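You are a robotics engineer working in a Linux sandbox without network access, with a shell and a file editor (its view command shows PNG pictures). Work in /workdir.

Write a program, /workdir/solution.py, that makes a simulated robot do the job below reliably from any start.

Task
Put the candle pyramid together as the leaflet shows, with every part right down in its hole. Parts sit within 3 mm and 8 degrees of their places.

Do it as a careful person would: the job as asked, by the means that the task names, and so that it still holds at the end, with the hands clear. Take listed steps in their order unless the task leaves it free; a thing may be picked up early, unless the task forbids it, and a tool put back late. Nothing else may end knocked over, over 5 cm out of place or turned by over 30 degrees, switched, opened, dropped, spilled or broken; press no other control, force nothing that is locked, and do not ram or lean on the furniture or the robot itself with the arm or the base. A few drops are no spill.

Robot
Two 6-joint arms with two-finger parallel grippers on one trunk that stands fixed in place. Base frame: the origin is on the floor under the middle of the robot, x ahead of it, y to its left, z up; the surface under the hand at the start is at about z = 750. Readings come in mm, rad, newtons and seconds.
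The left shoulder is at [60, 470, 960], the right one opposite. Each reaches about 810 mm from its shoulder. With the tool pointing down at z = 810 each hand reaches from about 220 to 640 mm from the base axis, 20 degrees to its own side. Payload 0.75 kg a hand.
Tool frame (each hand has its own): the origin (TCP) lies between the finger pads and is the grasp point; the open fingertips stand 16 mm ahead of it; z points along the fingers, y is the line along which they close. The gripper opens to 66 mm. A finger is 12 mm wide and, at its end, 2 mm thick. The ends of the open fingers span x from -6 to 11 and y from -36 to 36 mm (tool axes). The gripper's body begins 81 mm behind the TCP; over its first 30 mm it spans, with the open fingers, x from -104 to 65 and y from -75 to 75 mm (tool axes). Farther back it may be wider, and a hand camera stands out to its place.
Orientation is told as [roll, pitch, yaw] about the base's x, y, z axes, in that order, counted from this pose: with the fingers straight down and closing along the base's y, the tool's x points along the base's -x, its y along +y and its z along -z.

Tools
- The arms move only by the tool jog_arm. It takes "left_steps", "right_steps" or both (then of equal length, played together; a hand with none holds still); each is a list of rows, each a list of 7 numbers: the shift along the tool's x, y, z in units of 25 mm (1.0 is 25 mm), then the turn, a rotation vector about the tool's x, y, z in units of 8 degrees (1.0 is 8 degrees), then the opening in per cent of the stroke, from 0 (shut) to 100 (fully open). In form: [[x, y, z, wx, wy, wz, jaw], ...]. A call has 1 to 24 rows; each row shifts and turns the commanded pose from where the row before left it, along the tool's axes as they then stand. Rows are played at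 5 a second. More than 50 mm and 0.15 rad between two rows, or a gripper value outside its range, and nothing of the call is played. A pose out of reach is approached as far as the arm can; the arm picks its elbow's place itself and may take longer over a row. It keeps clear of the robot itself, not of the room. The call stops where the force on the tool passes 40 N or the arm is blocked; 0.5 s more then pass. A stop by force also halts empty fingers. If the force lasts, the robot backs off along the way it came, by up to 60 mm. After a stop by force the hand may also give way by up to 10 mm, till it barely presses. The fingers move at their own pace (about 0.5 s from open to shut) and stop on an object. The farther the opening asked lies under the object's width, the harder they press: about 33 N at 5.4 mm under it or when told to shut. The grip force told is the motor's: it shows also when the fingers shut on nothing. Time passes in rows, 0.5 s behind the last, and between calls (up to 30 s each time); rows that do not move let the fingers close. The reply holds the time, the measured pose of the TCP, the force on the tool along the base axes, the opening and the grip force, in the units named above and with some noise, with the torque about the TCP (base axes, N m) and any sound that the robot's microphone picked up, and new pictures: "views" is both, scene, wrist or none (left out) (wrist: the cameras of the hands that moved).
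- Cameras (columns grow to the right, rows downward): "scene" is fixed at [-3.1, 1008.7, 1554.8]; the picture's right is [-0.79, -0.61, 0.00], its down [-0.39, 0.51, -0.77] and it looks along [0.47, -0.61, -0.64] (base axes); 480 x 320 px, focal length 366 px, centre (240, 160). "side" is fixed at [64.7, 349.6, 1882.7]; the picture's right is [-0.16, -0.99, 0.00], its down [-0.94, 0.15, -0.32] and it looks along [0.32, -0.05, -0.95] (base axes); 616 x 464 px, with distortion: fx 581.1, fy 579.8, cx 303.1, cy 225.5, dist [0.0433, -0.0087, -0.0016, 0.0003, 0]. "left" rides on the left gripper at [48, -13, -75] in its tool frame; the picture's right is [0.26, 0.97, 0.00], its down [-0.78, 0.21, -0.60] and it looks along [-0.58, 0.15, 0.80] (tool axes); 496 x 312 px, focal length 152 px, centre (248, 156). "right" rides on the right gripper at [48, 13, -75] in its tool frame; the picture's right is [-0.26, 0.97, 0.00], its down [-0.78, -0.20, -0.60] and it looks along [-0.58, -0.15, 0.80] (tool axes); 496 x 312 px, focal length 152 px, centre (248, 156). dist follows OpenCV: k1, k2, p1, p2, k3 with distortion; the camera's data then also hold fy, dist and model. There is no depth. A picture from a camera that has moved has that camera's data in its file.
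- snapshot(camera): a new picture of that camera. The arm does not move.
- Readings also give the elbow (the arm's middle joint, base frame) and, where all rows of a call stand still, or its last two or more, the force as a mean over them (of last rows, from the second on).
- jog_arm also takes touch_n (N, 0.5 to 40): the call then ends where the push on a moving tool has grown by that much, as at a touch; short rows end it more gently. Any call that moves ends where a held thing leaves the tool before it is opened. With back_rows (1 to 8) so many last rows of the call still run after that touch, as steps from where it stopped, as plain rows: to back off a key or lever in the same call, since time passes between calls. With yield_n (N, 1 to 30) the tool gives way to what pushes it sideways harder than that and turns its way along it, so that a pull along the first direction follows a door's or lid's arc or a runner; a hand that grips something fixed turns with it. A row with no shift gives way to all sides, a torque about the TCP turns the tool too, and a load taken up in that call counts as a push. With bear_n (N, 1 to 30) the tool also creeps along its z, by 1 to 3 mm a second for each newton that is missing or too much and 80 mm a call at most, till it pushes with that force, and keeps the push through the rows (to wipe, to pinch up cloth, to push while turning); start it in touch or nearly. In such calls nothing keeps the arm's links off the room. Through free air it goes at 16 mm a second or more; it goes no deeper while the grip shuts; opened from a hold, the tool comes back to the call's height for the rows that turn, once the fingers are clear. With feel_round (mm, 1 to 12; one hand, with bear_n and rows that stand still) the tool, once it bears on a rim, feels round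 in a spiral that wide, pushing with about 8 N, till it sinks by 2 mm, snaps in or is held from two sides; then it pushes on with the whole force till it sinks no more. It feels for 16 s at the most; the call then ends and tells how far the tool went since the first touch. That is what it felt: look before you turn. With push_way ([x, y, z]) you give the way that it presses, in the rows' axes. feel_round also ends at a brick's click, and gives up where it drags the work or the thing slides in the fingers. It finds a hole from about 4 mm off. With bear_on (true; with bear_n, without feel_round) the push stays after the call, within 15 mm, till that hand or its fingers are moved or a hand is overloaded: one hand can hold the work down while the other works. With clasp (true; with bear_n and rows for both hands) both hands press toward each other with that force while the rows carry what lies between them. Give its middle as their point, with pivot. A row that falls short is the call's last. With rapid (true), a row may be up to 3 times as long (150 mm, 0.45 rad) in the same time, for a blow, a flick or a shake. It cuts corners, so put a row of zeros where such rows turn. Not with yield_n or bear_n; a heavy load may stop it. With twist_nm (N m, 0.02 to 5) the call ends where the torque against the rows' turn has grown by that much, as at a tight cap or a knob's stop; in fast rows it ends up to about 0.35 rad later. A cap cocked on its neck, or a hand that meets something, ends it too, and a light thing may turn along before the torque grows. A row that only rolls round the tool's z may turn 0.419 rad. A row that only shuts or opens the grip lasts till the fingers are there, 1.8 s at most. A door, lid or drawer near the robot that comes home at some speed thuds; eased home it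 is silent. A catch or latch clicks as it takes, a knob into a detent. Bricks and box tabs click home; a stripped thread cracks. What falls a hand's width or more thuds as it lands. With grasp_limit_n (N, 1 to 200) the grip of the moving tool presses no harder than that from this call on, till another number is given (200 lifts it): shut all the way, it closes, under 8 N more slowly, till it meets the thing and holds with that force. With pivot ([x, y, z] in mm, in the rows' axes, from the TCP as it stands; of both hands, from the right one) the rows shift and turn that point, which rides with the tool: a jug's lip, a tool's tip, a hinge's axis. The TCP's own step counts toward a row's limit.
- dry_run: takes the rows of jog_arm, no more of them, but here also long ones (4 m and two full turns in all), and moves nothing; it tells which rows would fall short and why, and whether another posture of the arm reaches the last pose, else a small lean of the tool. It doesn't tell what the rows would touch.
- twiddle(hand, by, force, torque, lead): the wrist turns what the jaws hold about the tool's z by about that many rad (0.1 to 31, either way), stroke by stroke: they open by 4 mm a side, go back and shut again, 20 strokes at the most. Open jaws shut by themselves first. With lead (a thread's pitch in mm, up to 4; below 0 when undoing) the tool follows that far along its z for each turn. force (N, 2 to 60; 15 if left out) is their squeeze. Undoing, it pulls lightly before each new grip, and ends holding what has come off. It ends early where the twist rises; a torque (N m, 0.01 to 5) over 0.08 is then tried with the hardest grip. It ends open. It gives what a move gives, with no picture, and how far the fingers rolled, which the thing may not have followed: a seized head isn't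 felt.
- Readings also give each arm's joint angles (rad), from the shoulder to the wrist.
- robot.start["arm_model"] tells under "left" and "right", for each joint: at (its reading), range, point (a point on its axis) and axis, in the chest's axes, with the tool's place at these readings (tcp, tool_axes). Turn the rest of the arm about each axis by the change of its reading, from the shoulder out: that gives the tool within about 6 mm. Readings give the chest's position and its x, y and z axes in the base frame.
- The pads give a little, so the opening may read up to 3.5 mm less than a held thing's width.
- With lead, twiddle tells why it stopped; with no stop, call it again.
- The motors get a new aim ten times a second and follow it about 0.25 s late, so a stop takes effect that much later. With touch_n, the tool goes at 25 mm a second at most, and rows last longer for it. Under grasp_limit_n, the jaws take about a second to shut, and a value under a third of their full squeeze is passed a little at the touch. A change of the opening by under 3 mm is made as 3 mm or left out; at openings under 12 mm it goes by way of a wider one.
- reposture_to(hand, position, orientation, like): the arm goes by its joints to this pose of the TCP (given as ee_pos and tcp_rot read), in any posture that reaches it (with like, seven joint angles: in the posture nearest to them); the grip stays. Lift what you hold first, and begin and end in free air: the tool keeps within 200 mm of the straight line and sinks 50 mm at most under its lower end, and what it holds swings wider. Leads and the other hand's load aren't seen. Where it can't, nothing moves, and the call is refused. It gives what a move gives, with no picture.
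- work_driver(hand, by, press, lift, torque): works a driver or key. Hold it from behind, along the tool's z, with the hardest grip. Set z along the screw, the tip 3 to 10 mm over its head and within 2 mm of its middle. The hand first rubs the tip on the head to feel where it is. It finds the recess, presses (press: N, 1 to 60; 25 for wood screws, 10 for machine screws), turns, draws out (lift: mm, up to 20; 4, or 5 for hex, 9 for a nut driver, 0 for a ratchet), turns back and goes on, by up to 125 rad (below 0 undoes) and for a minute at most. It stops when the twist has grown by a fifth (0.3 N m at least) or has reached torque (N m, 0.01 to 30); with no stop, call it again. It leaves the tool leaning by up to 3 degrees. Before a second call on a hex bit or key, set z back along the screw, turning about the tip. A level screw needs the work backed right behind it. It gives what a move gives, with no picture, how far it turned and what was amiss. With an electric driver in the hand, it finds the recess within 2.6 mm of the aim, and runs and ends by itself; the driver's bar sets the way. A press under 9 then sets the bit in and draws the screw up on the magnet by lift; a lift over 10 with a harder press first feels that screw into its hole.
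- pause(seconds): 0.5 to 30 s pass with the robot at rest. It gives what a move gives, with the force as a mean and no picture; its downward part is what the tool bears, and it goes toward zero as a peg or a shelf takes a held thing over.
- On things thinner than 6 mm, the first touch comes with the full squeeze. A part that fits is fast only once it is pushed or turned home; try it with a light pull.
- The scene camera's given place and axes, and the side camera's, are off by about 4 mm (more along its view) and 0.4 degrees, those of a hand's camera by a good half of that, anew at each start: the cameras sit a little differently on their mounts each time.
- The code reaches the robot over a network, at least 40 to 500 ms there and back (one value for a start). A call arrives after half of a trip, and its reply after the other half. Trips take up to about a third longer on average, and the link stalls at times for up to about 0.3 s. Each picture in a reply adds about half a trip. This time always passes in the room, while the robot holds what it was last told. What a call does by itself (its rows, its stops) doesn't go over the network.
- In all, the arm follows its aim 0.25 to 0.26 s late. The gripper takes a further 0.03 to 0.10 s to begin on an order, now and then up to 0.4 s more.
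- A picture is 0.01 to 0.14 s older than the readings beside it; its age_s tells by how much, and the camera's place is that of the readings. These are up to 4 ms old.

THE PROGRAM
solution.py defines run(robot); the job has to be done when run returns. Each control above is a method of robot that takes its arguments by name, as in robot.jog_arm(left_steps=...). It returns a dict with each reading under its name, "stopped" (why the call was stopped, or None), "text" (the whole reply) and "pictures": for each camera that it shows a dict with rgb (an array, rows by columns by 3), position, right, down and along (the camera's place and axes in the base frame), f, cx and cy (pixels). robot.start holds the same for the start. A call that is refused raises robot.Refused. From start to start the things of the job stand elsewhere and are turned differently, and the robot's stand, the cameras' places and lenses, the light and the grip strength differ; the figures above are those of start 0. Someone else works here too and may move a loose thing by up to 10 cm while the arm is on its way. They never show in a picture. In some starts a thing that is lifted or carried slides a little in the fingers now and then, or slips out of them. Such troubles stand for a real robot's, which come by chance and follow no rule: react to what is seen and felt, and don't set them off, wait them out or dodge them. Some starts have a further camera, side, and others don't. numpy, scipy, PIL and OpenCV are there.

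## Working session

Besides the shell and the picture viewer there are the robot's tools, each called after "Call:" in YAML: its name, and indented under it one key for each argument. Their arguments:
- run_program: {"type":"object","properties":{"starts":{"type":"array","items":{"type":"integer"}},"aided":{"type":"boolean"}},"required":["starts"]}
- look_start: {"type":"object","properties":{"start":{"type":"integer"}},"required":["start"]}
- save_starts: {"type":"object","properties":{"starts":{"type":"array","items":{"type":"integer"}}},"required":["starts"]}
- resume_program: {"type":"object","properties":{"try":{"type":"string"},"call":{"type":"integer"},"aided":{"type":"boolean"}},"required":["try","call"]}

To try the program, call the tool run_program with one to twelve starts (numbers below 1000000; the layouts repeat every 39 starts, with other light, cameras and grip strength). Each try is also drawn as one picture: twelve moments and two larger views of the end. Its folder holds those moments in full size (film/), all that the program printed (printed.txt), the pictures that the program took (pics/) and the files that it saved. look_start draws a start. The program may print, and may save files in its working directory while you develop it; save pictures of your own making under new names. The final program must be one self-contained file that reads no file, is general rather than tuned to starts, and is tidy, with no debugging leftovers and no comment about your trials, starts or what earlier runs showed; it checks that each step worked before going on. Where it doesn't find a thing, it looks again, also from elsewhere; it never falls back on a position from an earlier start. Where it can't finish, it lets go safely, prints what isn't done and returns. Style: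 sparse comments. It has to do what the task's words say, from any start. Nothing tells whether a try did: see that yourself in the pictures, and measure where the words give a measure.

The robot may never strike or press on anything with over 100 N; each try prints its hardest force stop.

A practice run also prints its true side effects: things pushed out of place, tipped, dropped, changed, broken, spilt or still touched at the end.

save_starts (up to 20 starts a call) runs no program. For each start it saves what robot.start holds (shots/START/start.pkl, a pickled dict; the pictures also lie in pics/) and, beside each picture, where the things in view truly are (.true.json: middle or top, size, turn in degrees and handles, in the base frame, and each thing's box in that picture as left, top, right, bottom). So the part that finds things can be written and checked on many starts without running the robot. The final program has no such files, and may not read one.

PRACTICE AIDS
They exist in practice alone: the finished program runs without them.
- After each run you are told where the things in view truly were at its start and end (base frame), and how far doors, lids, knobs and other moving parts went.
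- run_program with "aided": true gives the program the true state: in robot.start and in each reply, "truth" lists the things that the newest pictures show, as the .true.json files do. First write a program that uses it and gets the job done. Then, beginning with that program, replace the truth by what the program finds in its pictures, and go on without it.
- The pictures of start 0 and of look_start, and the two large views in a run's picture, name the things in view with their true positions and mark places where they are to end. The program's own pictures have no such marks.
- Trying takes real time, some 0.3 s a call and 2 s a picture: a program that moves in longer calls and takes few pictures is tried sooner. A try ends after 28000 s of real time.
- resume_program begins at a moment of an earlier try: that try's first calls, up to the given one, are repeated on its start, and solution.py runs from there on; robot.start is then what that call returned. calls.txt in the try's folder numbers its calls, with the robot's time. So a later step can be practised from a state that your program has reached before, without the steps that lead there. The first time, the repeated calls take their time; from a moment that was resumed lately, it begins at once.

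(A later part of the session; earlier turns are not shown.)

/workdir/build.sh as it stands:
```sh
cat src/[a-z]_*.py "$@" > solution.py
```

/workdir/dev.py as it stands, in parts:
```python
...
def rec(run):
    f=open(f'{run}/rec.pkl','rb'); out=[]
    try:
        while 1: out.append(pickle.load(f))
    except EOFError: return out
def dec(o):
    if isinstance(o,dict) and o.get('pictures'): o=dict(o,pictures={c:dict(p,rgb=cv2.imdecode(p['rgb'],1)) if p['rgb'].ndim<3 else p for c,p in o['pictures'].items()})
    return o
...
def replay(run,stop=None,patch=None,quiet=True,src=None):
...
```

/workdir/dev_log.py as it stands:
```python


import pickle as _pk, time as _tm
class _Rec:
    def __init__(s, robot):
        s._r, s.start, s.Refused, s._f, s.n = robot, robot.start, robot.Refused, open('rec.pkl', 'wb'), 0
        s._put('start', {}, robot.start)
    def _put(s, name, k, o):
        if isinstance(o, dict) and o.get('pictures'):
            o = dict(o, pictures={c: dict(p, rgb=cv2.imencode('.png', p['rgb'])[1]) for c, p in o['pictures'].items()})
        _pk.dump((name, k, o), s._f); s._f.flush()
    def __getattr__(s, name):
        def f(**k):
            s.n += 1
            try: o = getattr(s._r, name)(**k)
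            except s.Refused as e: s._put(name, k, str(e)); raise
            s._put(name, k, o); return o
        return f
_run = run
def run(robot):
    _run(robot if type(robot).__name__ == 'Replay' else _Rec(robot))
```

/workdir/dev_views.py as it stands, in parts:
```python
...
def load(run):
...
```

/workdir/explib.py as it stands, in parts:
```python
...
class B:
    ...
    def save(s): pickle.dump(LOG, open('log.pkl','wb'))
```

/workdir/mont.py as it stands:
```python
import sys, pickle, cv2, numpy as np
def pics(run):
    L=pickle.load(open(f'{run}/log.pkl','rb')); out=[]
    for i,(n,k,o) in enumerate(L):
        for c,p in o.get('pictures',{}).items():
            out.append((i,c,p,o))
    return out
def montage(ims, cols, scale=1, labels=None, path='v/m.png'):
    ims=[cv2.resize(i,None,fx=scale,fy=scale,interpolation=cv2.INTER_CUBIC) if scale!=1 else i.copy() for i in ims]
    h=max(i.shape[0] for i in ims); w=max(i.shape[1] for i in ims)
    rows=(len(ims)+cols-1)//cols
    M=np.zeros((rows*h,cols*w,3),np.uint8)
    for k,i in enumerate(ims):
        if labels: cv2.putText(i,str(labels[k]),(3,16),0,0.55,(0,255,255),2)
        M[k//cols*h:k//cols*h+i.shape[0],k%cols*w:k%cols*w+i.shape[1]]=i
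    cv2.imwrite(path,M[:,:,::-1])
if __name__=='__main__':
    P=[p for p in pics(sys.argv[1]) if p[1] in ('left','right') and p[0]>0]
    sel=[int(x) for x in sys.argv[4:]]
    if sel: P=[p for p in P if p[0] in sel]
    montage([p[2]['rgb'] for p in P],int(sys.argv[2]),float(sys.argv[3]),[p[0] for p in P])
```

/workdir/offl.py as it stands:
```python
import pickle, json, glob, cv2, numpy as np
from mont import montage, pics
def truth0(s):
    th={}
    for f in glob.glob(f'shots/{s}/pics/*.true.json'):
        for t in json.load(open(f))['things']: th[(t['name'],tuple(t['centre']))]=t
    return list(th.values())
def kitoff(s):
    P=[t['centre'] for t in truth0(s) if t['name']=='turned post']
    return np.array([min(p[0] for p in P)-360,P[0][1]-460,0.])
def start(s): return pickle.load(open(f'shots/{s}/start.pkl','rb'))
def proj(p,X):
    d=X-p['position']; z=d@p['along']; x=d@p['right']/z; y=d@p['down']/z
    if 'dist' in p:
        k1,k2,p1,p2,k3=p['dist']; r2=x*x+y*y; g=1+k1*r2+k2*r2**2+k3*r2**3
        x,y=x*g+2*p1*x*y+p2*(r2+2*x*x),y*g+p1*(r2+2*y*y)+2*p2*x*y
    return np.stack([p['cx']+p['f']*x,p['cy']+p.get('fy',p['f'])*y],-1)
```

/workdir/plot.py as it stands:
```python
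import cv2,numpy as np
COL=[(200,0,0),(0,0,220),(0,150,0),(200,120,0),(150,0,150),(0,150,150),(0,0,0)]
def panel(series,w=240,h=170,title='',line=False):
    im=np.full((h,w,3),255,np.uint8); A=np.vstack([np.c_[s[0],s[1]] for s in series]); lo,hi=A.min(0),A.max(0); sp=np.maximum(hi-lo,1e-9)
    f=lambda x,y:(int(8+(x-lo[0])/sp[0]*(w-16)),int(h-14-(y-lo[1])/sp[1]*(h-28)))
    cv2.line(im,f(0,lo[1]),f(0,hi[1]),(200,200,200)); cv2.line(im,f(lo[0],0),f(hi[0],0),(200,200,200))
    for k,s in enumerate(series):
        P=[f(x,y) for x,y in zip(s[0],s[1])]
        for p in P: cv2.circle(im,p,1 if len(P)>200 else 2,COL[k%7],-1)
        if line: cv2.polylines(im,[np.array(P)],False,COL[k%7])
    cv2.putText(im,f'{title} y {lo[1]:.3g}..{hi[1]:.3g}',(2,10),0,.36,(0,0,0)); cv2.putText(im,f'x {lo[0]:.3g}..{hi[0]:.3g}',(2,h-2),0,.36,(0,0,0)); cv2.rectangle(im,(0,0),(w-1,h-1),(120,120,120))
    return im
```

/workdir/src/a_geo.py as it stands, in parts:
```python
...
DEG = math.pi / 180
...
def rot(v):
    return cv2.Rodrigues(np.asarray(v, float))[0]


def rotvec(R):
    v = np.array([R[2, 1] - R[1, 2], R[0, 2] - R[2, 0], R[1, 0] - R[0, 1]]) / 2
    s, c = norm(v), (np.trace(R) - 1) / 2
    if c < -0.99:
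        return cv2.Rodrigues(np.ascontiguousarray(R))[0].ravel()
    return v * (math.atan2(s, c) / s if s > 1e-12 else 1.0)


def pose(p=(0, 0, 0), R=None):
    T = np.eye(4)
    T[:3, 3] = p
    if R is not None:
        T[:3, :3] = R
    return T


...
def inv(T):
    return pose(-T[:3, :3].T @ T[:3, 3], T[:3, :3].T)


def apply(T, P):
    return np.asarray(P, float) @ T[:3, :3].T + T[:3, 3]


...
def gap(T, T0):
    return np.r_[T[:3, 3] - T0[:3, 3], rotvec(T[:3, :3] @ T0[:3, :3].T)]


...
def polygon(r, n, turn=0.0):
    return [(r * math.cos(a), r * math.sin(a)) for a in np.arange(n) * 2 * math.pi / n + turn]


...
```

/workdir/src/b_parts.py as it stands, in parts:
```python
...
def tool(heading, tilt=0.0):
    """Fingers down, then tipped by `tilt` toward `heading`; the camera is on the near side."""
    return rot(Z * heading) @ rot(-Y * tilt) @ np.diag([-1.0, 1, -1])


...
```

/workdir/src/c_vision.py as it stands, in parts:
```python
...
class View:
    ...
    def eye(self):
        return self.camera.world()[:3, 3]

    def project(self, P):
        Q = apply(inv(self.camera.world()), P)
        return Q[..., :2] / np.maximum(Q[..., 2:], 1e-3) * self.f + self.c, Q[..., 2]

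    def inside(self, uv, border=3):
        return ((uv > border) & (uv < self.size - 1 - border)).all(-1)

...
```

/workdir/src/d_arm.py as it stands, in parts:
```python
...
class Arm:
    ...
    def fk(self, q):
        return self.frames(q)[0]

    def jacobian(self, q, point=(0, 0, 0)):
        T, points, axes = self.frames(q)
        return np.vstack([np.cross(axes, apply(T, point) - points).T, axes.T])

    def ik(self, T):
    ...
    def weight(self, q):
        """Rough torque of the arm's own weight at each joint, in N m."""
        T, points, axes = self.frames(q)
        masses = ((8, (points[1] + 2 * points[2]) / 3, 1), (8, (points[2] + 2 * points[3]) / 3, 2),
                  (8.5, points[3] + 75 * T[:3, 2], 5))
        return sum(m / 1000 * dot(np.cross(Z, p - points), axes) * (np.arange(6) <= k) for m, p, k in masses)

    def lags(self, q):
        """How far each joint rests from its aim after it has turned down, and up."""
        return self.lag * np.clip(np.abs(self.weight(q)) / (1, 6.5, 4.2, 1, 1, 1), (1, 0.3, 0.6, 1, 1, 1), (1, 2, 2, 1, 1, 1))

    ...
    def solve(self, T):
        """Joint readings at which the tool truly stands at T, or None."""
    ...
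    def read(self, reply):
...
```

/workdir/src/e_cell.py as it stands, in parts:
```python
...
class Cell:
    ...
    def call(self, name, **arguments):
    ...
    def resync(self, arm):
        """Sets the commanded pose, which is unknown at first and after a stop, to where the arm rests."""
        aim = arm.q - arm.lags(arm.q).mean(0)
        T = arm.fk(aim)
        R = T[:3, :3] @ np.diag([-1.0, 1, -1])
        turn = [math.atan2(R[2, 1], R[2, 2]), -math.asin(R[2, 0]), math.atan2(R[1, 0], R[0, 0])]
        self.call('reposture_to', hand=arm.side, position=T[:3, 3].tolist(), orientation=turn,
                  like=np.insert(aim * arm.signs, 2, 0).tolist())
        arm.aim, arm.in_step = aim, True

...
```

```bash
cd /workdir && cat runs/015_start22/trace.txt
```

```text
  24 == take snow disc left at [-170,-135,1] tilt 1 grasp [0,0,40] 0 tool 1 open 35.8 cost 0.28 t 43.9
  39 taken w 14.7 inhand [-0,-0,0.3,0.2,0.2,0] s 0.78
  39 -- leave final [-0,0,4] tool 0 open 35.8 cost 0.27
  41   obs [0.2,1.1,35.3] rd 35.31 tilt 0.2 s 0.79
  46   obs [-0.4,-0.2,21.3] rd 21.29 tilt 0.2 s 0.79
  48   pressed [-0.2,0.1,12.2] rd 12.62 tilt 0.2 s 0.77
  51   sunk [0.5,-0,2.1] F [-1.1,-0.7,3.1]
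  54 NOT SEATED [0.2,0.1,2.7] tilt 0.2 s 0.87
  55 == take snow disc left at [0,0,7] tilt 0 grasp [0,0,40] 0 tool 0 open 35.8 cost 0.27 t 108.3
  65 taken w 14.7 inhand [0.9,0,-0.3,-0.3,-0.2,0] s 0.84
  65 -- leave final [-0,0,4] tool 0 open 35.8 cost 0.27
  67   obs [-1.1,0.1,34.5] rd 34.49 tilt 0.1 s 0.86
  77   obs [-0.2,0.2,21.5] rd 21.48 tilt 0.6 s 0.85
  79   pressed [-0.3,-0.2,12.4] rd 12.72 tilt 0.4 s 0.85
  82   sunk [0.7,-0.3,2.2] F [-1.6,0.7,5.1]
  85 NOT SEATED [0.2,-0.1,2.7] tilt 0.3 s 0.96
  86 == take snow disc left at [0,-0,7] tilt 0 grasp [0,0,40] 0 tool 0 open 35.8 cost 0.27 t 161.4
  97 taken w 14.7 inhand [0.1,0,-0.4,0.1,-0.4,0] s 0.84
  97 -- leave final [-0,0,4] tool 0 open 35.8 cost 0.27
  99   obs [0.3,-0.2,34.8] rd 34.76 tilt 0.2 s 0.85
 109   obs [-1.4,0.5,20.7] rd 20.74 tilt 0.2 s 0.87
 118   obs [1.8,-1.1,21.6] rd 21.58 tilt 0.7 s 0.84
 122   obs [-0.2,-0.3,21.7] rd 21.75 tilt 0.3 s 0.86
 124   pressed [2.2,-1.6,21] rd 21.29 tilt 1 s 0.85
 133   obs [-0.2,-0.1,21.5] rd 21.54 tilt 0.1 s 0.85
 135   pressed [1.9,-1.1,21.2] rd 21.31 tilt 0.7 s 0.85
 146   obs [0.7,-0.4,22] rd 21.97 tilt 0.2 s 0.88 off [1,-0.1]
 155   obs [-1,0.3,20.5] rd 20.47 tilt 0.5 s 0.87 off [1,-0.1]
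 164   obs [-0.7,-0.1,19.6] rd 19.64 tilt 0.6 s 0.87 off [1,-0.1]
 173   obs [0.8,-0.2,22] rd 22 tilt 0.3 s 0.86 off [1,-0.1]
 175   pressed [0.5,-0.9,21.2] rd 21.43 tilt 5.6 s 0.83 off [1,-0.1]
 186   obs [-0.7,0,21.3] rd 21.29 tilt 0.1 s 0.83 off [-1,0.1]
 195   obs [-0.1,-0.1,21.9] rd 21.93 tilt 0.1 s 0.85 off [-1,0.1]
 197   pressed [0.8,-0.2,12.7] rd 12.79 tilt 2.5 s 0.82 off [-1,0.1]
 200   sunk [1,0.1,2.2] F [-1.6,-0.2,4.1]
 203 NOT SEATED [-0.3,0,2.2] tilt 0.8 s 0.96
```

```bash
cd /workdir && cat > t35.py <<'EOF'
exec(open('dev.py').read())
run,a,b=sys.argv[1],int(sys.argv[2]),int(sys.argv[3])
def patch(G):
    C=G['Cell']; op=C.play; os_=C.settle; of=C.follow; st={}
    def settle(c,arm,goal,tol,point=(0,0,0),**k):
        st['g']=goal; st['p']=point; r=os_(c,arm,goal,tol,point,**k); return r
    def follow(c,arm,path,**k):
        st['g']=path[-1]; st['f']=1; r=of(c,arm,path,**k); st['f']=0; return r
    def play(c,arm,aims,**k):
        q0=arm.q.copy(); aims=list(aims); r=op(c,arm,aims,**k); n=G['ROBOT'].n
        if a<=n<=b:
            J=arm.jacobian(st['g'],st.get('p',(0,0,0))); d,u=arm.lags(q0); mid=(d+u)/2
            f=lambda x:' '.join('%5.2f'%v for v in x)
            OUT.append('%3d %s kick %s | moved %s | left %s | tip %s'%(n,'F' if st.get('f') else 's',f((aims[0 if not st.get('f') else -2]+mid-q0)/DEG),f((arm.q-q0)/DEG),f((st['g']-arm.q)/DEG),' '.join('%4.1f'%v for v in J[:3]@(arm.q-st['g']))))
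            st['lag']=((d-u)/2/DEG,mid/DEG); LAG[:]=[st['lag']]
        return r
    C.settle=settle; C.play=play; C.follow=follow
OUT=[]; LAG=[]
replay(run,b+1,patch); print('\n'.join(OUT)); print(LAG)
EOF
python t35.py runs/015_start22 100 135
```

```text
100 F kick -0.35  1.93  1.31  0.30 -2.23  0.20 | moved -0.05  1.09  0.94  0.10 -1.87  0.06 | left -0.02 -0.06 -0.02  0.06 -0.13  0.00 | tip -0.7  0.2 -0.6
101 s kick  0.00  0.00 -0.51  0.00  0.00  0.00 | moved -0.00 -0.06 -0.19  0.00 -0.23  0.00 | left -0.01  0.00  0.17  0.06  0.10 -0.00 | tip  1.4 -0.7  0.8
102 s kick  0.00  0.00  0.59  0.00  0.00  0.00 | moved  0.01 -0.01  0.39  0.00  0.00  0.00 | left -0.02  0.01 -0.22  0.06  0.10 -0.00 | tip -1.0  0.3 -1.0
103 s kick  0.00  0.00 -0.55  0.00  0.00  0.00 | moved  0.00 -0.00 -0.46  0.00  0.22 -0.00 | left -0.02  0.01  0.24  0.06 -0.12 -0.00 | tip  1.0 -0.4  1.3
104 s kick  0.00  0.00  0.64  0.00 -0.38  0.00 | moved -0.00 -0.01  0.45  0.03 -0.39 -0.00 | left -0.02  0.02 -0.21  0.03  0.27 -0.00 | tip -0.1  0.1 -0.8
105 s kick  0.00 -0.99  0.00  0.00  0.00  0.00 | moved -0.01 -0.18  0.02 -0.00 -0.22 -0.00 | left -0.01  0.20 -0.23  0.04  0.49  0.00 | tip  1.1 -0.4  0.7
106 s kick  0.00  0.00  0.55  0.00  0.00  0.00 | moved  0.00 -0.01  0.37  0.08 -0.03 -0.01 | left -0.02  0.21 -0.59 -0.05  0.52  0.01 | tip -0.9  0.7 -1.0
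107 s kick  0.00  0.00 -0.55 -0.23  0.00  0.00 | moved -0.02  0.01 -0.09 -0.11 -0.14  0.01 | left -0.00  0.20 -0.50  0.07  0.66 -0.00 | tip  0.1 -0.2 -0.6
108 s kick  0.00  0.00 -0.51  0.00  0.47  0.00 | moved  0.00 -0.01  0.00  0.00  0.11  0.00 | left -0.01  0.21 -0.50  0.07  0.55 -0.00 | tip -0.3 -0.1 -0.5
110 s kick  0.00  0.00 -0.57  0.00  0.00  0.00 | moved -0.01 -0.01 -0.01 -0.09 -0.21  0.01 | left  0.00  0.35 -0.78  0.12  0.84  0.02 | tip -0.6 -0.3 -0.5
111 s kick  0.00  0.00 -0.54  0.26  0.00  0.00 | moved  0.00  0.02 -0.28  0.00 -0.30  0.00 | left  0.00  0.34 -0.49  0.12  1.14  0.02 | tip  2.4 -1.4  0.8
112 s kick  0.00  0.00  0.52  0.33  0.67  0.00 | moved -0.01 -0.02  0.38  0.21  0.56 -0.19 | left  0.01  0.35 -0.87 -0.09  0.58  0.21 | tip -1.9  1.1 -1.0
113 s kick  0.00  0.00 -0.59 -0.22 -0.40  0.00 | moved  0.00 -0.01 -0.40 -0.21  0.12  0.01 | left  0.00  0.37 -0.47  0.12  0.46  0.20 | tip -0.2 -0.4  1.0
114 s kick  0.00  1.02  0.00  0.27 -0.40  0.00 | moved  0.01  0.10  0.01  0.00 -0.17  0.00 | left -0.00  0.27 -0.48  0.12  0.63  0.20 | tip  0.2 -0.5  0.1
115 s kick  0.00  0.00  0.00  0.33  0.33  0.00 | moved -0.02 -0.05  0.01  0.01  0.46  0.02 | left  0.01  0.32 -0.50  0.11  0.17  0.17 | tip -1.7  0.1  0.4
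116 s kick  0.00  0.00  0.48  0.43 -0.74  0.00 | moved -0.00  0.01  0.00  0.30 -0.57 -0.13 | left  0.01  0.31 -0.50 -0.19  0.73  0.31 | tip  1.0  0.3  0.4
117 s kick  0.00  0.00  0.58 -0.30  0.00  0.00 | moved  0.00 -0.01  0.02 -0.31 -0.12 -0.00 | left  0.01  0.32 -0.51  0.12  0.85  0.31 | tip  1.0 -0.9  0.4
119 s kick  0.00  0.00  0.00  0.24  0.72  0.00 | moved -0.00 -0.01  0.06  0.01  0.49  0.02 | left -0.04  0.21 -0.41  0.19  0.38  0.15 | tip -0.5 -0.1 -0.1
120 s kick  0.00  0.00  0.00  0.31 -0.34  0.00 | moved  0.00  0.02 -0.07  0.07 -0.28 -0.04 | left -0.05  0.19 -0.35  0.11  0.66  0.19 | tip  1.1 -0.4  0.1
121 s kick  0.00  0.00  0.00  0.00  0.51  0.00 | moved -0.02 -0.03  0.06  0.01  0.26  0.02 | left -0.03  0.23 -0.41  0.11  0.40  0.17 | tip -0.4 -0.0  0.0
123 F kick -0.04  1.81 -0.01  0.30 -0.89  0.30 | moved -0.04  0.19 -0.26  0.13 -0.38 -0.01 | left  0.01  0.71  0.25  0.03 -0.27  0.18 | tip  2.5 -1.2  7.4
125 F kick -0.00 -1.33 -0.66  0.00  0.95 -0.00 | moved  0.00 -0.58 -0.02 -0.12  0.68  0.01 | left -0.00  0.15 -0.25  0.12  0.02 -0.02 | tip -1.2 -0.0  0.1
126 F kick -0.01  1.48 -0.01  0.35 -0.02  0.26 | moved -0.00  0.46  0.03  0.29 -0.09 -0.01 | left -0.01  0.11 -0.05 -0.08  0.08  0.13 | tip  0.5  0.2  0.7
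127 s kick  0.00  0.99  0.00 -0.23  0.00  0.00 | moved -0.02  0.01 -0.01 -0.19 -0.08  0.00 | left  0.01  0.10 -0.04  0.11  0.15  0.12 | tip  0.5 -0.8  0.7
128 s kick  0.00  0.00  0.50  0.28  0.00  0.00 | moved  0.00  0.01  0.19  0.10  0.07 -0.03 | left  0.01  0.09 -0.22  0.02  0.09  0.15 | tip -0.8  0.1 -0.3
129 s kick  0.00  0.00  0.00  0.00 -0.43 -0.00 | moved -0.01 -0.00  0.01  0.01 -0.17  0.03 | left  0.03  0.09 -0.23  0.00  0.25  0.12 | tip -0.3 -0.2 -0.3
130 s kick  0.00  0.00  0.00  0.20  0.00  0.00 | moved  0.01 -0.00 -0.01 -0.01 -0.12 -0.03 | left  0.02  0.10 -0.22  0.02  0.37  0.15 | tip  0.3 -0.3 -0.2
131 s kick  0.00  0.00  0.00  0.00  0.33  0.00 | moved  0.01 -0.02  0.01  0.02  0.41  0.03 | left  0.01  0.11 -0.23 -0.00 -0.04  0.12 | tip -1.3  0.4 -0.2
132 s kick  0.00  0.00  0.00  0.00 -0.56  0.00 | moved -0.01 -0.00 -0.01 -0.00 -0.29 -0.00 | left  0.02  0.11 -0.23 -0.00  0.24  0.12 | tip -0.1 -0.1 -0.1
134 F kick  0.01  1.68  0.55  0.02 -1.09  0.24 | moved  0.02  0.04 -0.01  0.00 -0.65 -0.01 | left -0.01  0.75  0.19  0.02 -0.20  0.11 | tip  2.5 -1.0  7.4
[(array([0.28, 0.9 , 0.38, 0.14, 0.24, 0.14]), array([0.01, 1.27, 0.47, 0.02, 0.09, 0.02]))]
```

```bash
cd /workdir && cat > x7.py <<'EOF'


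def run(robot):
    c = Cell(robot); L, R = c.arms
    rng = np.random.default_rng(1); out = []
    for tilt in (5, 25):
        q0 = L.solve(pose((500, 300, 990), tool(-0.4, tilt * DEG)))
        c.follow(L, list(np.linspace(L.q, q0, 14)[1:]))
        for rep in range(9):
            for mode in range(4):
                down, up = L.lags(L.q); mid, half = (down + up) / 2, (down - up) / 2
                q = q0 + rng.normal(size=6) * DEG * (0.2, 0.1, 0.5, 0.3, 0.7, 0.2)
                c.follow(L, list(np.linspace(L.q, q, 3)[1:]))
                for k in range(2):
                    n = (1, 4)[mode % 2]; j = (4, 3)[k]; s = rng.choice((-1, 1)); e = np.eye(6)[j]; size = rng.choice((0.1, 0.25)) * DEG
                    rest, b = L.q - mid, L.q.copy()
                    c.play(L, [rest + e * s * (half[j] + size) * (i + 1) / n for i in range(n)] + [rest + e * s * (half[j] + size), rest + e * s * size])
                    out.append((1 + k, tilt, mode, s * size, *(L.q - b), *half))
                n = (2, 8)[mode % 2]; e = np.eye(6)[1]; b = L.q.copy()
                rest = L.q - mid if mode < 2 else np.where(e, L.q - mid, L.aim)
                c.play(L, [rest + e * (half[1] + 0.9 * DEG) * (i + 1) / n for i in range(n)] + [rest + e * (half[1] + 0.9 * DEG), rest + e * 0.9 * DEG])
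                out.append((0, tilt, mode, 0.9 * DEG, *(L.q - b), *half))
    np.save('out.npy', np.array(out))
EOF
sh build.sh x7.py dev_log.py
```

```text
(no output)
```

Call:
run_program:
  starts: [22]

```text
start 22: the program ran to its end; ended at 572 s after 291 calls; force stops 0; side effects: none; picture: runs/016_start22/film.png
truly, at the start (base frame, mm): snow disc middle [355.0, 155.0, 787.0], turned -90.0 degrees; wooden fir middle [380.0, 382.0, 794.0], turned -167.0 degrees; wooden snowman middle [370.0, 302.0, 793.0], turned 32.0 degrees; turned post middle [360.0, 460.0, 838.0], turned -90.0 degrees; pyramid candle middle [360.0, 45.0, 797.0], turned -90.0 degrees; turned post middle [440.0, 460.0, 838.0], turned -90.0 degrees; pyramid candle middle [440.0, 45.0, 797.0], turned -90.0 degrees; turned post middle [520.0, 460.0, 838.0], turned -90.0 degrees; pyramid candle middle [520.0, 45.0, 797.0], turned -90.0 degrees; turned post middle [600.0, 460.0, 838.0], turned -90.0 degrees; pyramid candle middle [600.0, 45.0, 797.0], turned -90.0 degrees; cross frame middle [553.0, 608.0, 767.0], turned 81.0 degrees; hub shaft middle [589.0, 113.0, 848.0], turned -90.0 degrees; wooden vane middle [340.0, 594.0, 777.0], turned 90.0 degrees; wooden vane middle [430.0, 594.0, 777.0], turned 90.0 degrees; wooden vane middle [340.0, -75.0, 777.0], turned -90.0 degrees
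truly, at the end (base frame, mm): snow disc middle [355.0, 155.0, 787.0], turned -90.0 degrees; wooden fir middle [380.0, 382.0, 794.0], turned -167.0 degrees; wooden snowman middle [370.0, 302.0, 793.0], turned 32.0 degrees; turned post middle [360.0, 460.0, 838.0], turned -90.0 degrees; pyramid candle middle [360.0, 45.0, 797.0], turned -90.0 degrees; turned post middle [440.0, 460.0, 838.0], turned -90.0 degrees; pyramid candle middle [440.0, 45.0, 797.0], turned -90.0 degrees; turned post middle [520.0, 460.0, 838.0], turned -90.0 degrees; pyramid candle middle [520.0, 45.0, 797.0], turned -90.0 degrees; turned post middle [600.0, 460.0, 838.0], turned -90.0 degrees; pyramid candle middle [600.0, 45.0, 797.0], turned -90.0 degrees; cross frame middle [553.0, 608.0, 767.0], turned 81.0 degrees; hub shaft middle [589.0, 113.0, 848.0], turned -90.0 degrees; wooden vane middle [340.0, 594.0, 777.0], turned 90.0 degrees; wooden vane middle [430.0, 594.0, 777.0], turned 90.0 degrees; wooden vane middle [340.0, -75.0, 777.0], turned -90.0 degrees
```

```bash
cd /workdir && python - <<'EOF'
import numpy as np
np.set_printoptions(suppress=True,linewidth=200,precision=2)
o=np.load('runs/016_start22/out.npy'); o[:,3:]*=180/np.pi
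for m in range(4):
    r=o[(o[:,0]==0)&(o[:,2]==m)]; print('shoulder mode',m,'mean',r[:,4:10].mean(0),'sd',r[:,4:10].std(0)); print('   j5',r[:,8])
for k,j in ((1,4),(2,3)):
    for m in range(2):
        for sz in (0.1,0.25):
            r=o[(o[:,0]==k)&(o[:,2]%2==m)&(abs(abs(o[:,3])-sz)<.01)]; d=r[:,4:10]*np.sign(r[:,3:4]); print('joint',j,'ramp',m,sz,'mean',d.mean(0),'sd',d.std(0))
print(o[-1,10:])
EOF
```

```text
shoulder mode 0 mean [ 0.    0.82 -0.14 -0.26  0.47  0.2 ] sd [0.01 0.11 0.2  0.16 0.26 0.19]
   j5 [ 0.01  0.3   0.39 -0.09  0.51  0.39  0.5   0.39  0.51  0.8   0.53  0.73  0.25  0.63  0.31  1.01  0.57  0.63]
shoulder mode 1 mean [ 0.    0.83 -0.13 -0.28  0.42  0.22] sd [0.03 0.12 0.26 0.2  0.33 0.2 ]
   j5 [-0.22  0.19 -0.29  0.27  0.12  0.1   0.37  0.81  0.38  0.49  0.8   0.73  0.62  0.62  0.71  0.39  0.66  0.81]
shoulder mode 2 mean [-0.    0.8  -0.06 -0.03  0.13  0.03] sd [0.01 0.14 0.16 0.11 0.21 0.11]
   j5 [-0.2   0.47 -0.06 -0.13 -0.14  0.24  0.21 -0.11  0.33  0.02  0.4  -0.01  0.3   0.26 -0.    0.48  0.2   0.14]
shoulder mode 3 mean [-0.    0.84 -0.08 -0.08  0.16  0.13] sd [0.01 0.15 0.12 0.18 0.17 0.18]
   j5 [ 0.43  0.1  -0.08  0.17  0.    0.29 -0.01  0.2   0.3   0.12  0.23  0.1  -0.09  0.16  0.35  0.53  0.    0.13]
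joint 4 ramp 0 0.1 mean [ 0.    0.01  0.03 -0.    0.26  0.01] sd [0.02 0.03 0.13 0.18 0.33 0.13]
joint 4 ramp 0 0.25 mean [-0.   -0.    0.02 -0.02  0.33  0.03] sd [0.01 0.02 0.21 0.38 0.51 0.36]
joint 4 ramp 1 0.1 mean [-0.   -0.01 -0.06 -0.1   0.37  0.08] sd [0.01 0.03 0.21 0.3  0.46 0.25]
joint 4 ramp 1 0.25 mean [-0.01 -0.01 -0.03 -0.06  0.49  0.07] sd [0.02 0.03 0.26 0.3  0.41 0.29]
joint 3 ramp 0 0.1 mean [-0.    0.01 -0.07  0.21  0.08 -0.01] sd [0.01 0.01 0.23 0.36 0.5  0.37]
joint 3 ramp 0 0.25 mean [ 0.   -0.    0.01  0.17  0.    0.02] sd [0.01 0.02 0.11 0.22 0.31 0.1 ]
joint 3 ramp 1 0.1 mean [-0.    0.    0.01  0.14 -0.04 -0.01] sd [0.02 0.03 0.17 0.18 0.33 0.21]
joint 3 ramp 1 0.25 mean [ 0.    0.    0.    0.29 -0.01  0.04] sd [0.02 0.03 0.24 0.36 0.47 0.27]
[0.28 0.67 0.89 0.48 1.13 0.66]
```

```bash
cd /workdir && cat t18.py | head -30; cat > t36.py <<'EOF'
exec(open('dev.py').read())
from plot import *
run=sys.argv[1]; OUT=[]
def patch(G):
    C=G['Cell']; op=C.play
    def play(c,arm,aims,**k):
        r=op(c,arm,aims,**k)
        if arm.side=='left': OUT.append(np.r_[G['ROBOT'].n,(arm.q-arm.aim)/DEG,arm.lags(arm.q).ravel()/DEG])
        return r
    C.play=play
replay(run,None,patch); O=np.array(OUT)
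montage([panel([(O[:,0],O[:,1+j]),(O[:,0],O[:,7+j]),(O[:,0],O[:,13+j])],420,260,'j%d'%(j+1)) for j in range(6)],3)
EOF
python t36.py runs/016_start22
```

```text
exec(open('dev.py').read())
run=sys.argv[1]; out=[]
def patch(G):
    p0=G['Cell'].play
    def play(s,arm,aims,**o):
        r=p0(s,arm,aims,**o); e=gap(arm.fk(arm.q),arm.fk(arm.aim-0+arm.lags(arm.aim).mean(0)))
        out.append((G['ROBOT'].n,arm.side,len(aims),norm(e[:3]),norm(e[3:])/DEG,arm.q/DEG,arm.reply['text'])); return r
    G['Cell'].play=play
replay(run,stop=2000,patch=patch)
last={}
for n,s,k,a,b,q,t in out:
    if abs(a-last.get(s,0))>6 or b>4: print(n,s,k,round(a,1),round(b,1),q.round(0),[l for l in t.split('\n') if not l.startswith(('left_','right_','time','chest'))][:3])
    last[s]=a
```

View /workdir/v/m.png

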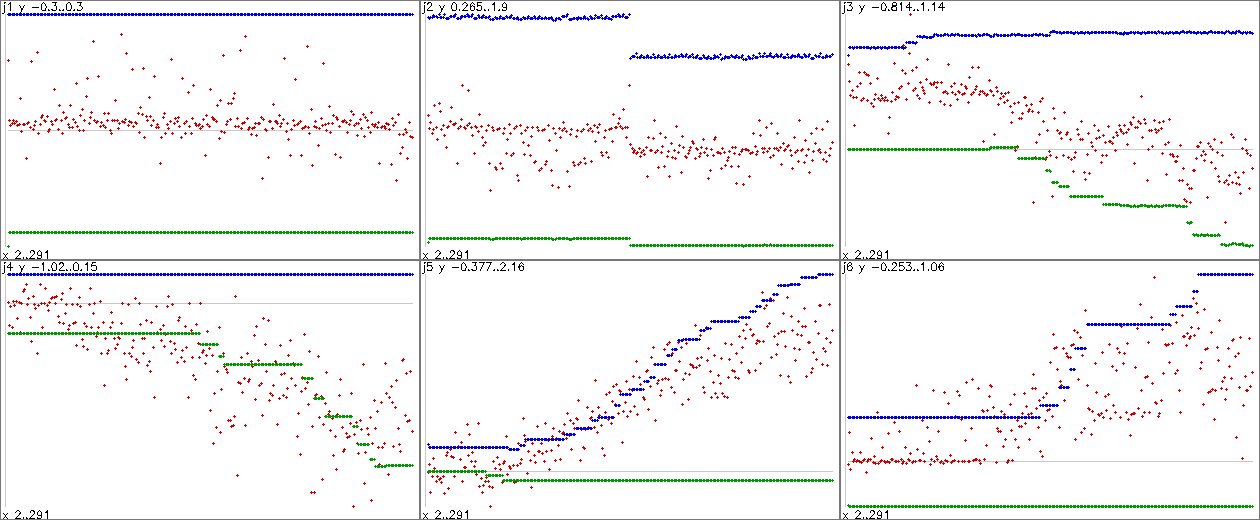

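```bash
cd /workdir && ls runs/016_start22; sed -n '8,10p' runs/016_start22/calls.txt | cut -c1-600; python - <<'EOF'
exec(open('dev.py').read())
R=rec('runs/016_start22')
n,k,o=R[9]; print(np.array(k['left_steps']).round(4).tolist()); print(o['text'][:900])
EOF
```

```text
calls.txt
film
film.png
out.npy
pics
printed.txt
rec.pkl
solution.py
8 15.5 s jog_arm
9 17.6 s jog_arm
10 20.5 s jog_arm
[[-0.0317, -0.0046, 0.0003, 0.0051, -0.0293, -0.0018, 100.0], [-0.0003, -0.0085, -0.0, 0.0076, -0.0002, -0.0017, 100.0], [-0.0003, -0.0085, -0.0, 0.0076, -0.0002, -0.0017, 100.0], [-0.0003, -0.0085, -0.0, 0.0076, -0.0002, -0.0017, 100.0], [0.0, 0.0, 0.0, 0.0, 0.0, 0.0, 100.0], [0.0007, 0.0204, -0.0, -0.0183, 0.0006, 0.0041, 100.0]]
time: 17.6
left_ee_pos: [504.5, 299.0, 990.0]
left_tcp_rot: [0.0, -0.108, -0.398]
left_force: [0.7, 0.1, 0.0]
left_moment: [0.04, -0.03, 0.02]
left_gripper_width: 65.9
left_finger_force: 0.1
left_joint angles: [0.367, 0.342, 0.0, 1.342, 0.003, 1.351, -0.033]
left_elbow: [206.9, 414.1, 1223.1]
right_ee_pos: [277.0, -79.6, 1049.3]
right_tcp_rot: [-0.016, 0.014, 0.005]
right_force: [-0.8, 0.1, 0.2]
right_moment: [-0.02, -0.04, 0.01]
right_gripper_width: 65.9
right_finger_force: 0.0
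right_joint angles: [1.061, 0.323, 0.0, 1.169, 0.005, 1.67, 1.056]
right_elbow: [134.0, -337.0, 1226.2]
left joints allow a turn about the tool's z of: [2.967, -2.967]
chest position: [-0.1, 0.0, 960.0]
chest axes: [[1.0, 0.0, 0.0], [0.0, 1.0, 0.0], [0.0, 0.0, 1.0]]
```

```bash
cd /workdir && cat > x7.py <<'EOF'


def run(robot):
    c = Cell(robot); L, R = c.arms
    q0 = L.solve(pose((500, 300, 990), tool(-0.4, 10 * DEG)))
    c.follow(L, list(np.linspace(L.q, q0, 14)[1:]))
    def rows(r): c.call('jog_arm', left_steps=[list(x) + [100] for x in r])
    def probe():
        a = [0, 0, 0, 0.3, 0.3, 0.3]; b = [-x for x in a]; z = [0] * 6
        rows([a, z, b, z]); q = L.q.copy(); rows([b, z, a, z]); return L.fk((q + L.q) / 2)
    T = probe()
    def test(name, calls):
        nonlocal T
        E = np.eye(4)
        for r in calls:
            rows(r)
            for x in r: E = E @ pose(np.array(x[:3]) * 25, rot(np.array(x[3:]) * 8 * DEG))
        U = probe(); D = inv(T) @ U; T = U
        print(name, 'exp', E[:3, 3].round(1), (rotvec(E[:3, :3]) / DEG).round(2), 'got', D[:3, 3].round(1), (rotvec(D[:3, :3]) / DEG).round(2))
    w = lambda y, x=0.0: [x, 0, 0, 0, y, 0]
    test('none', [])
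    test('zero', [[w(0)]] * 25)
    test('.004', [[w(0.004)] * 24] * 3)
    test('-.014', [[w(-0.014)] * 24])
    test('.0014', [[w(0.0014)] * 24] * 6)
    test('single -.01', [[w(-0.01)]] * 25)
    test('saw', [[w(0.03), w(0), w(-0.015), w(-0.015)]] * 25)
    test('saw x', [[w(-0.03, -0.03), w(0), w(0.03, 0.03)]] * 25)
    test('shift', [[w(0, 0.004)] * 24] * 3)
EOF
sh build.sh x7.py dev_log.py
```

```text
(no output)
```

Call:
run_program:
  starts: [22]
  aided: true

```text
start 22: the program ran to its end; ended at 254 s after 135 calls; force stops 0; side effects: none; picture: runs/017_start22/film.png
truly, at the start (base frame, mm): snow disc middle [355.0, 155.0, 787.0], turned -90.0 degrees; wooden fir middle [380.0, 382.0, 794.0], turned -167.0 degrees; wooden snowman middle [370.0, 302.0, 793.0], turned 32.0 degrees; turned post middle [360.0, 460.0, 838.0], turned -90.0 degrees; pyramid candle middle [360.0, 45.0, 797.0], turned -90.0 degrees; turned post middle [440.0, 460.0, 838.0], turned -90.0 degrees; pyramid candle middle [440.0, 45.0, 797.0], turned -90.0 degrees; turned post middle [520.0, 460.0, 838.0], turned -90.0 degrees; pyramid candle middle [520.0, 45.0, 797.0], turned -90.0 degrees; turned post middle [600.0, 460.0, 838.0], turned -90.0 degrees; pyramid candle middle [600.0, 45.0, 797.0], turned -90.0 degrees; cross frame middle [553.0, 608.0, 767.0], turned 81.0 degrees; hub shaft middle [589.0, 113.0, 848.0], turned -90.0 degrees; wooden vane middle [340.0, 594.0, 777.0], turned 90.0 degrees; wooden vane middle [430.0, 594.0, 777.0], turned 90.0 degrees; wooden vane middle [340.0, -75.0, 777.0], turned -90.0 degrees
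truly, at the end (base frame, mm): snow disc middle [355.0, 155.0, 787.0], turned -90.0 degrees; wooden fir middle [380.0, 382.0, 794.0], turned -167.0 degrees; wooden snowman middle [370.0, 302.0, 793.0], turned 32.0 degrees; turned post middle [360.0, 460.0, 838.0], turned -90.0 degrees; pyramid candle middle [360.0, 45.0, 797.0], turned -90.0 degrees; turned post middle [440.0, 460.0, 838.0], turned -90.0 degrees; pyramid candle middle [440.0, 45.0, 797.0], turned -90.0 degrees; turned post middle [520.0, 460.0, 838.0], turned -90.0 degrees; pyramid candle middle [520.0, 45.0, 797.0], turned -90.0 degrees; turned post middle [600.0, 460.0, 838.0], turned -90.0 degrees; pyramid candle middle [600.0, 45.0, 797.0], turned -90.0 degrees; cross frame middle [553.0, 608.0, 767.0], turned 81.0 degrees; hub shaft middle [589.0, 113.0, 848.0], turned -90.0 degrees; wooden vane middle [340.0, 594.0, 777.0], turned 90.0 degrees; wooden vane middle [430.0, 594.0, 777.0], turned 90.0 degrees; wooden vane middle [340.0, -75.0, 777.0], turned -90.0 degrees
none exp [0. 0. 0.] [0. 0. 0.] got [-0.5 -0.2  0.3] [-0.02 -0.03 -0.09]
zero exp [0. 0. 0.] [0. 0. 0.] got [-0.5 -0.4 -0.2] [ 0.04 -0.02  0.1 ]
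.004 exp [0. 0. 0.] [0.  2.3 0. ] got [ 0.5  0.6 -0. ] [-0.07  2.04 -0.  ]
-.014 exp [0. 0. 0.] [ 0.   -2.69  0.  ] got [ 0.3 -0.5 -0. ] [-0.08 -2.44  0.  ]
.0014 exp [0. 0. 0.] [0.   1.61 0.  ] got [-0.8  0.5 -0.9] [ 0.08  1.21 -0.15]
single -.01 exp [0. 0. 0.] [ 0. -2.  0.] got [ 0.5 -0.2  1.9] [ 0.03 -1.79  0.11]
saw exp [0. 0. 0.] [0. 0. 0.] got [ 0.3 -0.5 -1.1] [-0.02 -0.09  0.07]
saw x exp [-0.   0.   0.1] [0. 0. 0.] got [-0.5  0.7  0. ] [ 0.01  0.03 -0.04]
shift exp [7.2 0.  0. ] [0. 0. 0.] got [ 7.5  0.1 -0.2] [ 0.   -0.05  0.06]
```

```bash
cd /workdir && cat > t36.py <<'EOF'
exec(open('dev.py').read())
from plot import *
run=sys.argv[1]; OUT=[]; S={}
def patch(G):
    C=G['Cell']; op=C.play; oc=C.call
    def call(c,name,**k):
        r=oc(c,name,**k)
        if name=='reposture_to': S['T']=None
        if 'left_steps' in k and S.get('T') is not None:
            for x in k['left_steps']: S['T']=S['T']@pose(np.array(x[:3])*25,rot(np.array(x[3:6])*8*DEG))
        return r
    def play(c,arm,aims,**k):
        if S.get('T') is None: S['T']=arm.fk(arm.aim)
        r=op(c,arm,aims,**k)
        d=gap(S['T'],arm.fk(arm.aim)); e=gap(arm.fk(arm.q),arm.fk(arm.aim))
        OUT.append(np.r_[G['ROBOT'].n,d[:3],d[3:]/DEG,e[:3],e[3:]/DEG,arm.reply['left_moment'],arm.q/DEG])
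        return r
    C.play=play; C.call=call
replay(run,None,patch); O=np.array(OUT)
for k in range(0,len(O)-20,24): print(O[k:k+24].mean(0))
EOF
python t36.py runs/016_start22
```

```text
[ 13.5    0.     0.    -0.     0.     0.     0.    -1.28   0.71 -11.9    0.57   1.53   0.01   0.     0.01  -0.   -21.12  19.73  77.08  -0.42  78.2    1.93]
[ 37.5    0.     0.    -0.     0.     0.     0.    -1.47   0.73 -11.87   0.57   1.54  -0.     0.     0.01  -0.   -20.96  19.74  77.07  -0.34  78.09   2.  ]
[ 61.5    0.     0.    -0.     0.     0.     0.    -1.73   0.64 -11.09   0.48   1.54  -0.04   0.    -0.     0.01 -20.9   19.41  76.8   -0.5   78.65   2.28]
[ 85.5    0.     0.    -0.     0.     0.     0.    -2.19   0.61 -10.78   0.47   1.65  -0.08  -0.     0.    -0.   -20.98  19.34  76.91  -0.43  78.8    2.27]
[109.5    0.    -0.    -0.     0.     0.     0.    -2.57   0.63 -10.59   0.53   1.81  -0.16   0.    -0.01  -0.   -20.97  19.45  76.48  -0.71  79.19   2.28]
[133.5    0.     0.    -0.     0.     0.     0.    -2.45   0.36 -10.2    0.53   1.88  -0.22   0.    -0.02   0.01 -21.14  19.65  76.02  -0.57  79.17   2.56]
[157.5    0.     0.    -0.     0.     0.     0.    -2.72   0.13  -9.62   0.48   1.89  -0.34   0.    -0.01   0.01 -20.62   8.19  96.22  -2.02  52.07   3.76]
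[181.5    0.     0.    -0.     0.     0.    -0.    -3.24   0.28  -9.49   0.57   2.02  -0.27  -0.    -0.    -0.01 -20.71   7.72  96.79  -1.71  51.49   3.17]
[205.5    0.    -0.    -0.     0.     0.    -0.    -3.7    0.39 -10.08   0.56   2.08  -0.32   0.01  -0.     0.   -20.63   7.61  97.85  -1.92  50.39   3.12]
[229.5    0.    -0.    -0.     0.     0.    -0.    -4.11  -0.12  -9.73   0.49   2.25  -0.4    0.01  -0.01   0.   -20.72   7.61  97.17  -2.02  51.28   3.53]
[253.5    0.    -0.    -0.     0.     0.    -0.    -3.83  -0.43  -9.14   0.44   2.27  -0.44  -0.    -0.     0.   -20.64   7.77  96.82  -2.15  50.88   3.35]
[277.5    0.    -0.    -0.    -0.     0.    -0.    -3.57  -0.43  -8.87   0.47   2.19  -0.36  -0.01  -0.01   0.   -20.74   7.77  97.11  -1.71  50.7    2.89]
```

```bash
cd /workdir && cat > t37.py <<'EOF'
exec(open('dev.py').read())
def lagdata(run,stop=None,side='left'):
    R=rec(run); class_=type('r',(),{'start':dec(R[0][2])}); arm=Arm(class_,side); T=None; out=[]
    for n,(name,k,o) in enumerate(R[1:stop],1):
        if not isinstance(o,dict) or 'left_ee_pos' not in o: continue
        q0=arm.q; arm.read(o)
        if name=='reposture_to' and k['hand']==side:
            r,p,y=k['orientation']; T=pose(k['position'],rot(Z*y)@rot(Y*p)@rot(X*r)@np.diag([-1.,1,-1])); continue
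        if o.get('stopped'): T=None
        if side+'_steps' in k and T is not None:
            A=[]
            for x in k[side+'_steps']: T=T@pose(np.array(x[:3])*25,rot(np.array(x[3:6])*8*DEG)); A.append(arm.ik(T))
            if len(A)<3 or len(A)==24 or any(a is None for a in A): continue
            A=np.array(A); way=np.sign(A[-2]-A[-1]); mv=arm.q-q0
            for j in range(6):
                if abs(A[-2,j]-A[-1,j])>0.05*DEG and mv[j]*way[j]>0.1*DEG: out.append((n,j,way[j],mv[j]/DEG,(arm.q[j]-A[-2,j])/DEG,arm.weight(arm.q)[j]))
    return np.array(out)
if __name__=='__main__':
  for run,stop in [(r,None) for r in sorted(glob.glob('runs/014_*'))[:5]]+[('runs/015_start22',100),('runs/016_start22',60)]:
    o=lagdata(run,stop)
    print(run[5:],' | '.join(' '.join('%5.2f±%.2f'%(np.median(x),np.std(x)) if len(x:=o[(o[:,1]==j)&(o[:,2]==w),4]) else '    -     ' for w in (-1,1)) for j in range(6)))
EOF
python t37.py
```

```text
014_start0  0.30±0.15 -0.28±0.11 |  0.62±0.12  0.14±0.11 |  1.06±0.11  0.13±0.16 |  0.17±0.08 -0.08±0.18 |  0.25±0.09  0.05±0.06 |  0.40±0.11 -0.25±0.08
014_start12  0.33±0.22 -0.18±0.05 |  0.65±0.28  0.13±0.07 |  1.30±0.05 -0.10±0.08 |  0.24±0.15 -0.05±0.12 |  0.23±0.26  0.10±0.04 |  0.28±0.08 -0.19±0.13
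014_start14  0.42±0.07 -0.34±0.02 |  0.95±0.39  0.17±0.10 |  1.27±0.25  0.06±0.15 |  0.12±0.11  0.06±0.07 |  0.20±0.14  0.01±0.10 |  0.31±0.07 -0.01±0.15
014_start16  0.24±0.11 -0.20±0.17 |  1.67±0.43  0.33±0.26 |  1.02±0.21  0.13±0.15 |  0.07±0.04 -0.11±0.04 |  0.11±0.23 -0.04±0.14 |  0.19±0.04 -0.21±0.06
014_start26  0.37±0.22 -0.20±0.13 |  0.57±0.35  0.38±0.17 |  0.73±0.04  0.31±0.25 |  0.04±0.00 -0.11±0.09 |  0.47±0.20  0.17±0.20 |  0.18±0.20  0.06±0.10
015_start22  0.32±0.13 -0.30±0.06 |  2.04±0.60  0.35±0.20 |  0.98±0.15  0.08±0.17 |  0.12±0.11 -0.12±0.11 |  0.26±0.20 -0.11±0.17 |  0.08±0.19 -0.12±0.19
016_start22  0.35±0.09 -0.23±0.06 |  1.78±0.22  0.28±0.13 |  1.01±0.20  0.29±0.19 |  0.12±0.10 -0.18±0.11 |  0.17±0.11 -0.20±0.14 |  0.38±0.08 -0.09±0.14
```

```bash
cd /workdir && cat > t38.py <<'EOF'
exec(open('dev.py').read())
run='runs/015_start22'; V=[]
def patch(G):
    ol=G['Cell'].look
    def look(c,arm,*a):
        v=ol(c,arm,*a); V.append((G['ROBOT'].n,v,c)); return v
    G['Cell'].look=look
G=replay(run,47,patch); ims=[]
for n,v,c in V:
    W=apply(c.kit.T,(0,0,22)); uv,d=v.project(W)
    if v.inside(uv,20) and d<230:
        h=int(30*152/d); u0,v0=uv.astype(int); sc=300/(2*h)
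        im=cv2.resize((255*(v.rgb/255.)**0.7).astype(np.uint8)[max(v0-h,0):v0+h,u0-h:u0+h],None,fx=sc,fy=sc,interpolation=cv2.INTER_CUBIC)
        for r,z,col in ((11.5,18,(0,255,255)),(11.5,25.5,(255,0,255)),(3.15,25.5,(0,255,0))):
            for p in v.project(apply(c.kit.T,[(x,y,z) for x,y in polygon(r,24)]))[0]:
                cv2.circle(im,tuple(np.round((p+0.5-(u0-h,max(v0-h,0)))*sc-.5).astype(int).tolist()),1,col,-1)
        ims.append(im)
montage(ims[-4:],4); print(len(ims))
EOF
python t38.py
```

```text
6
```

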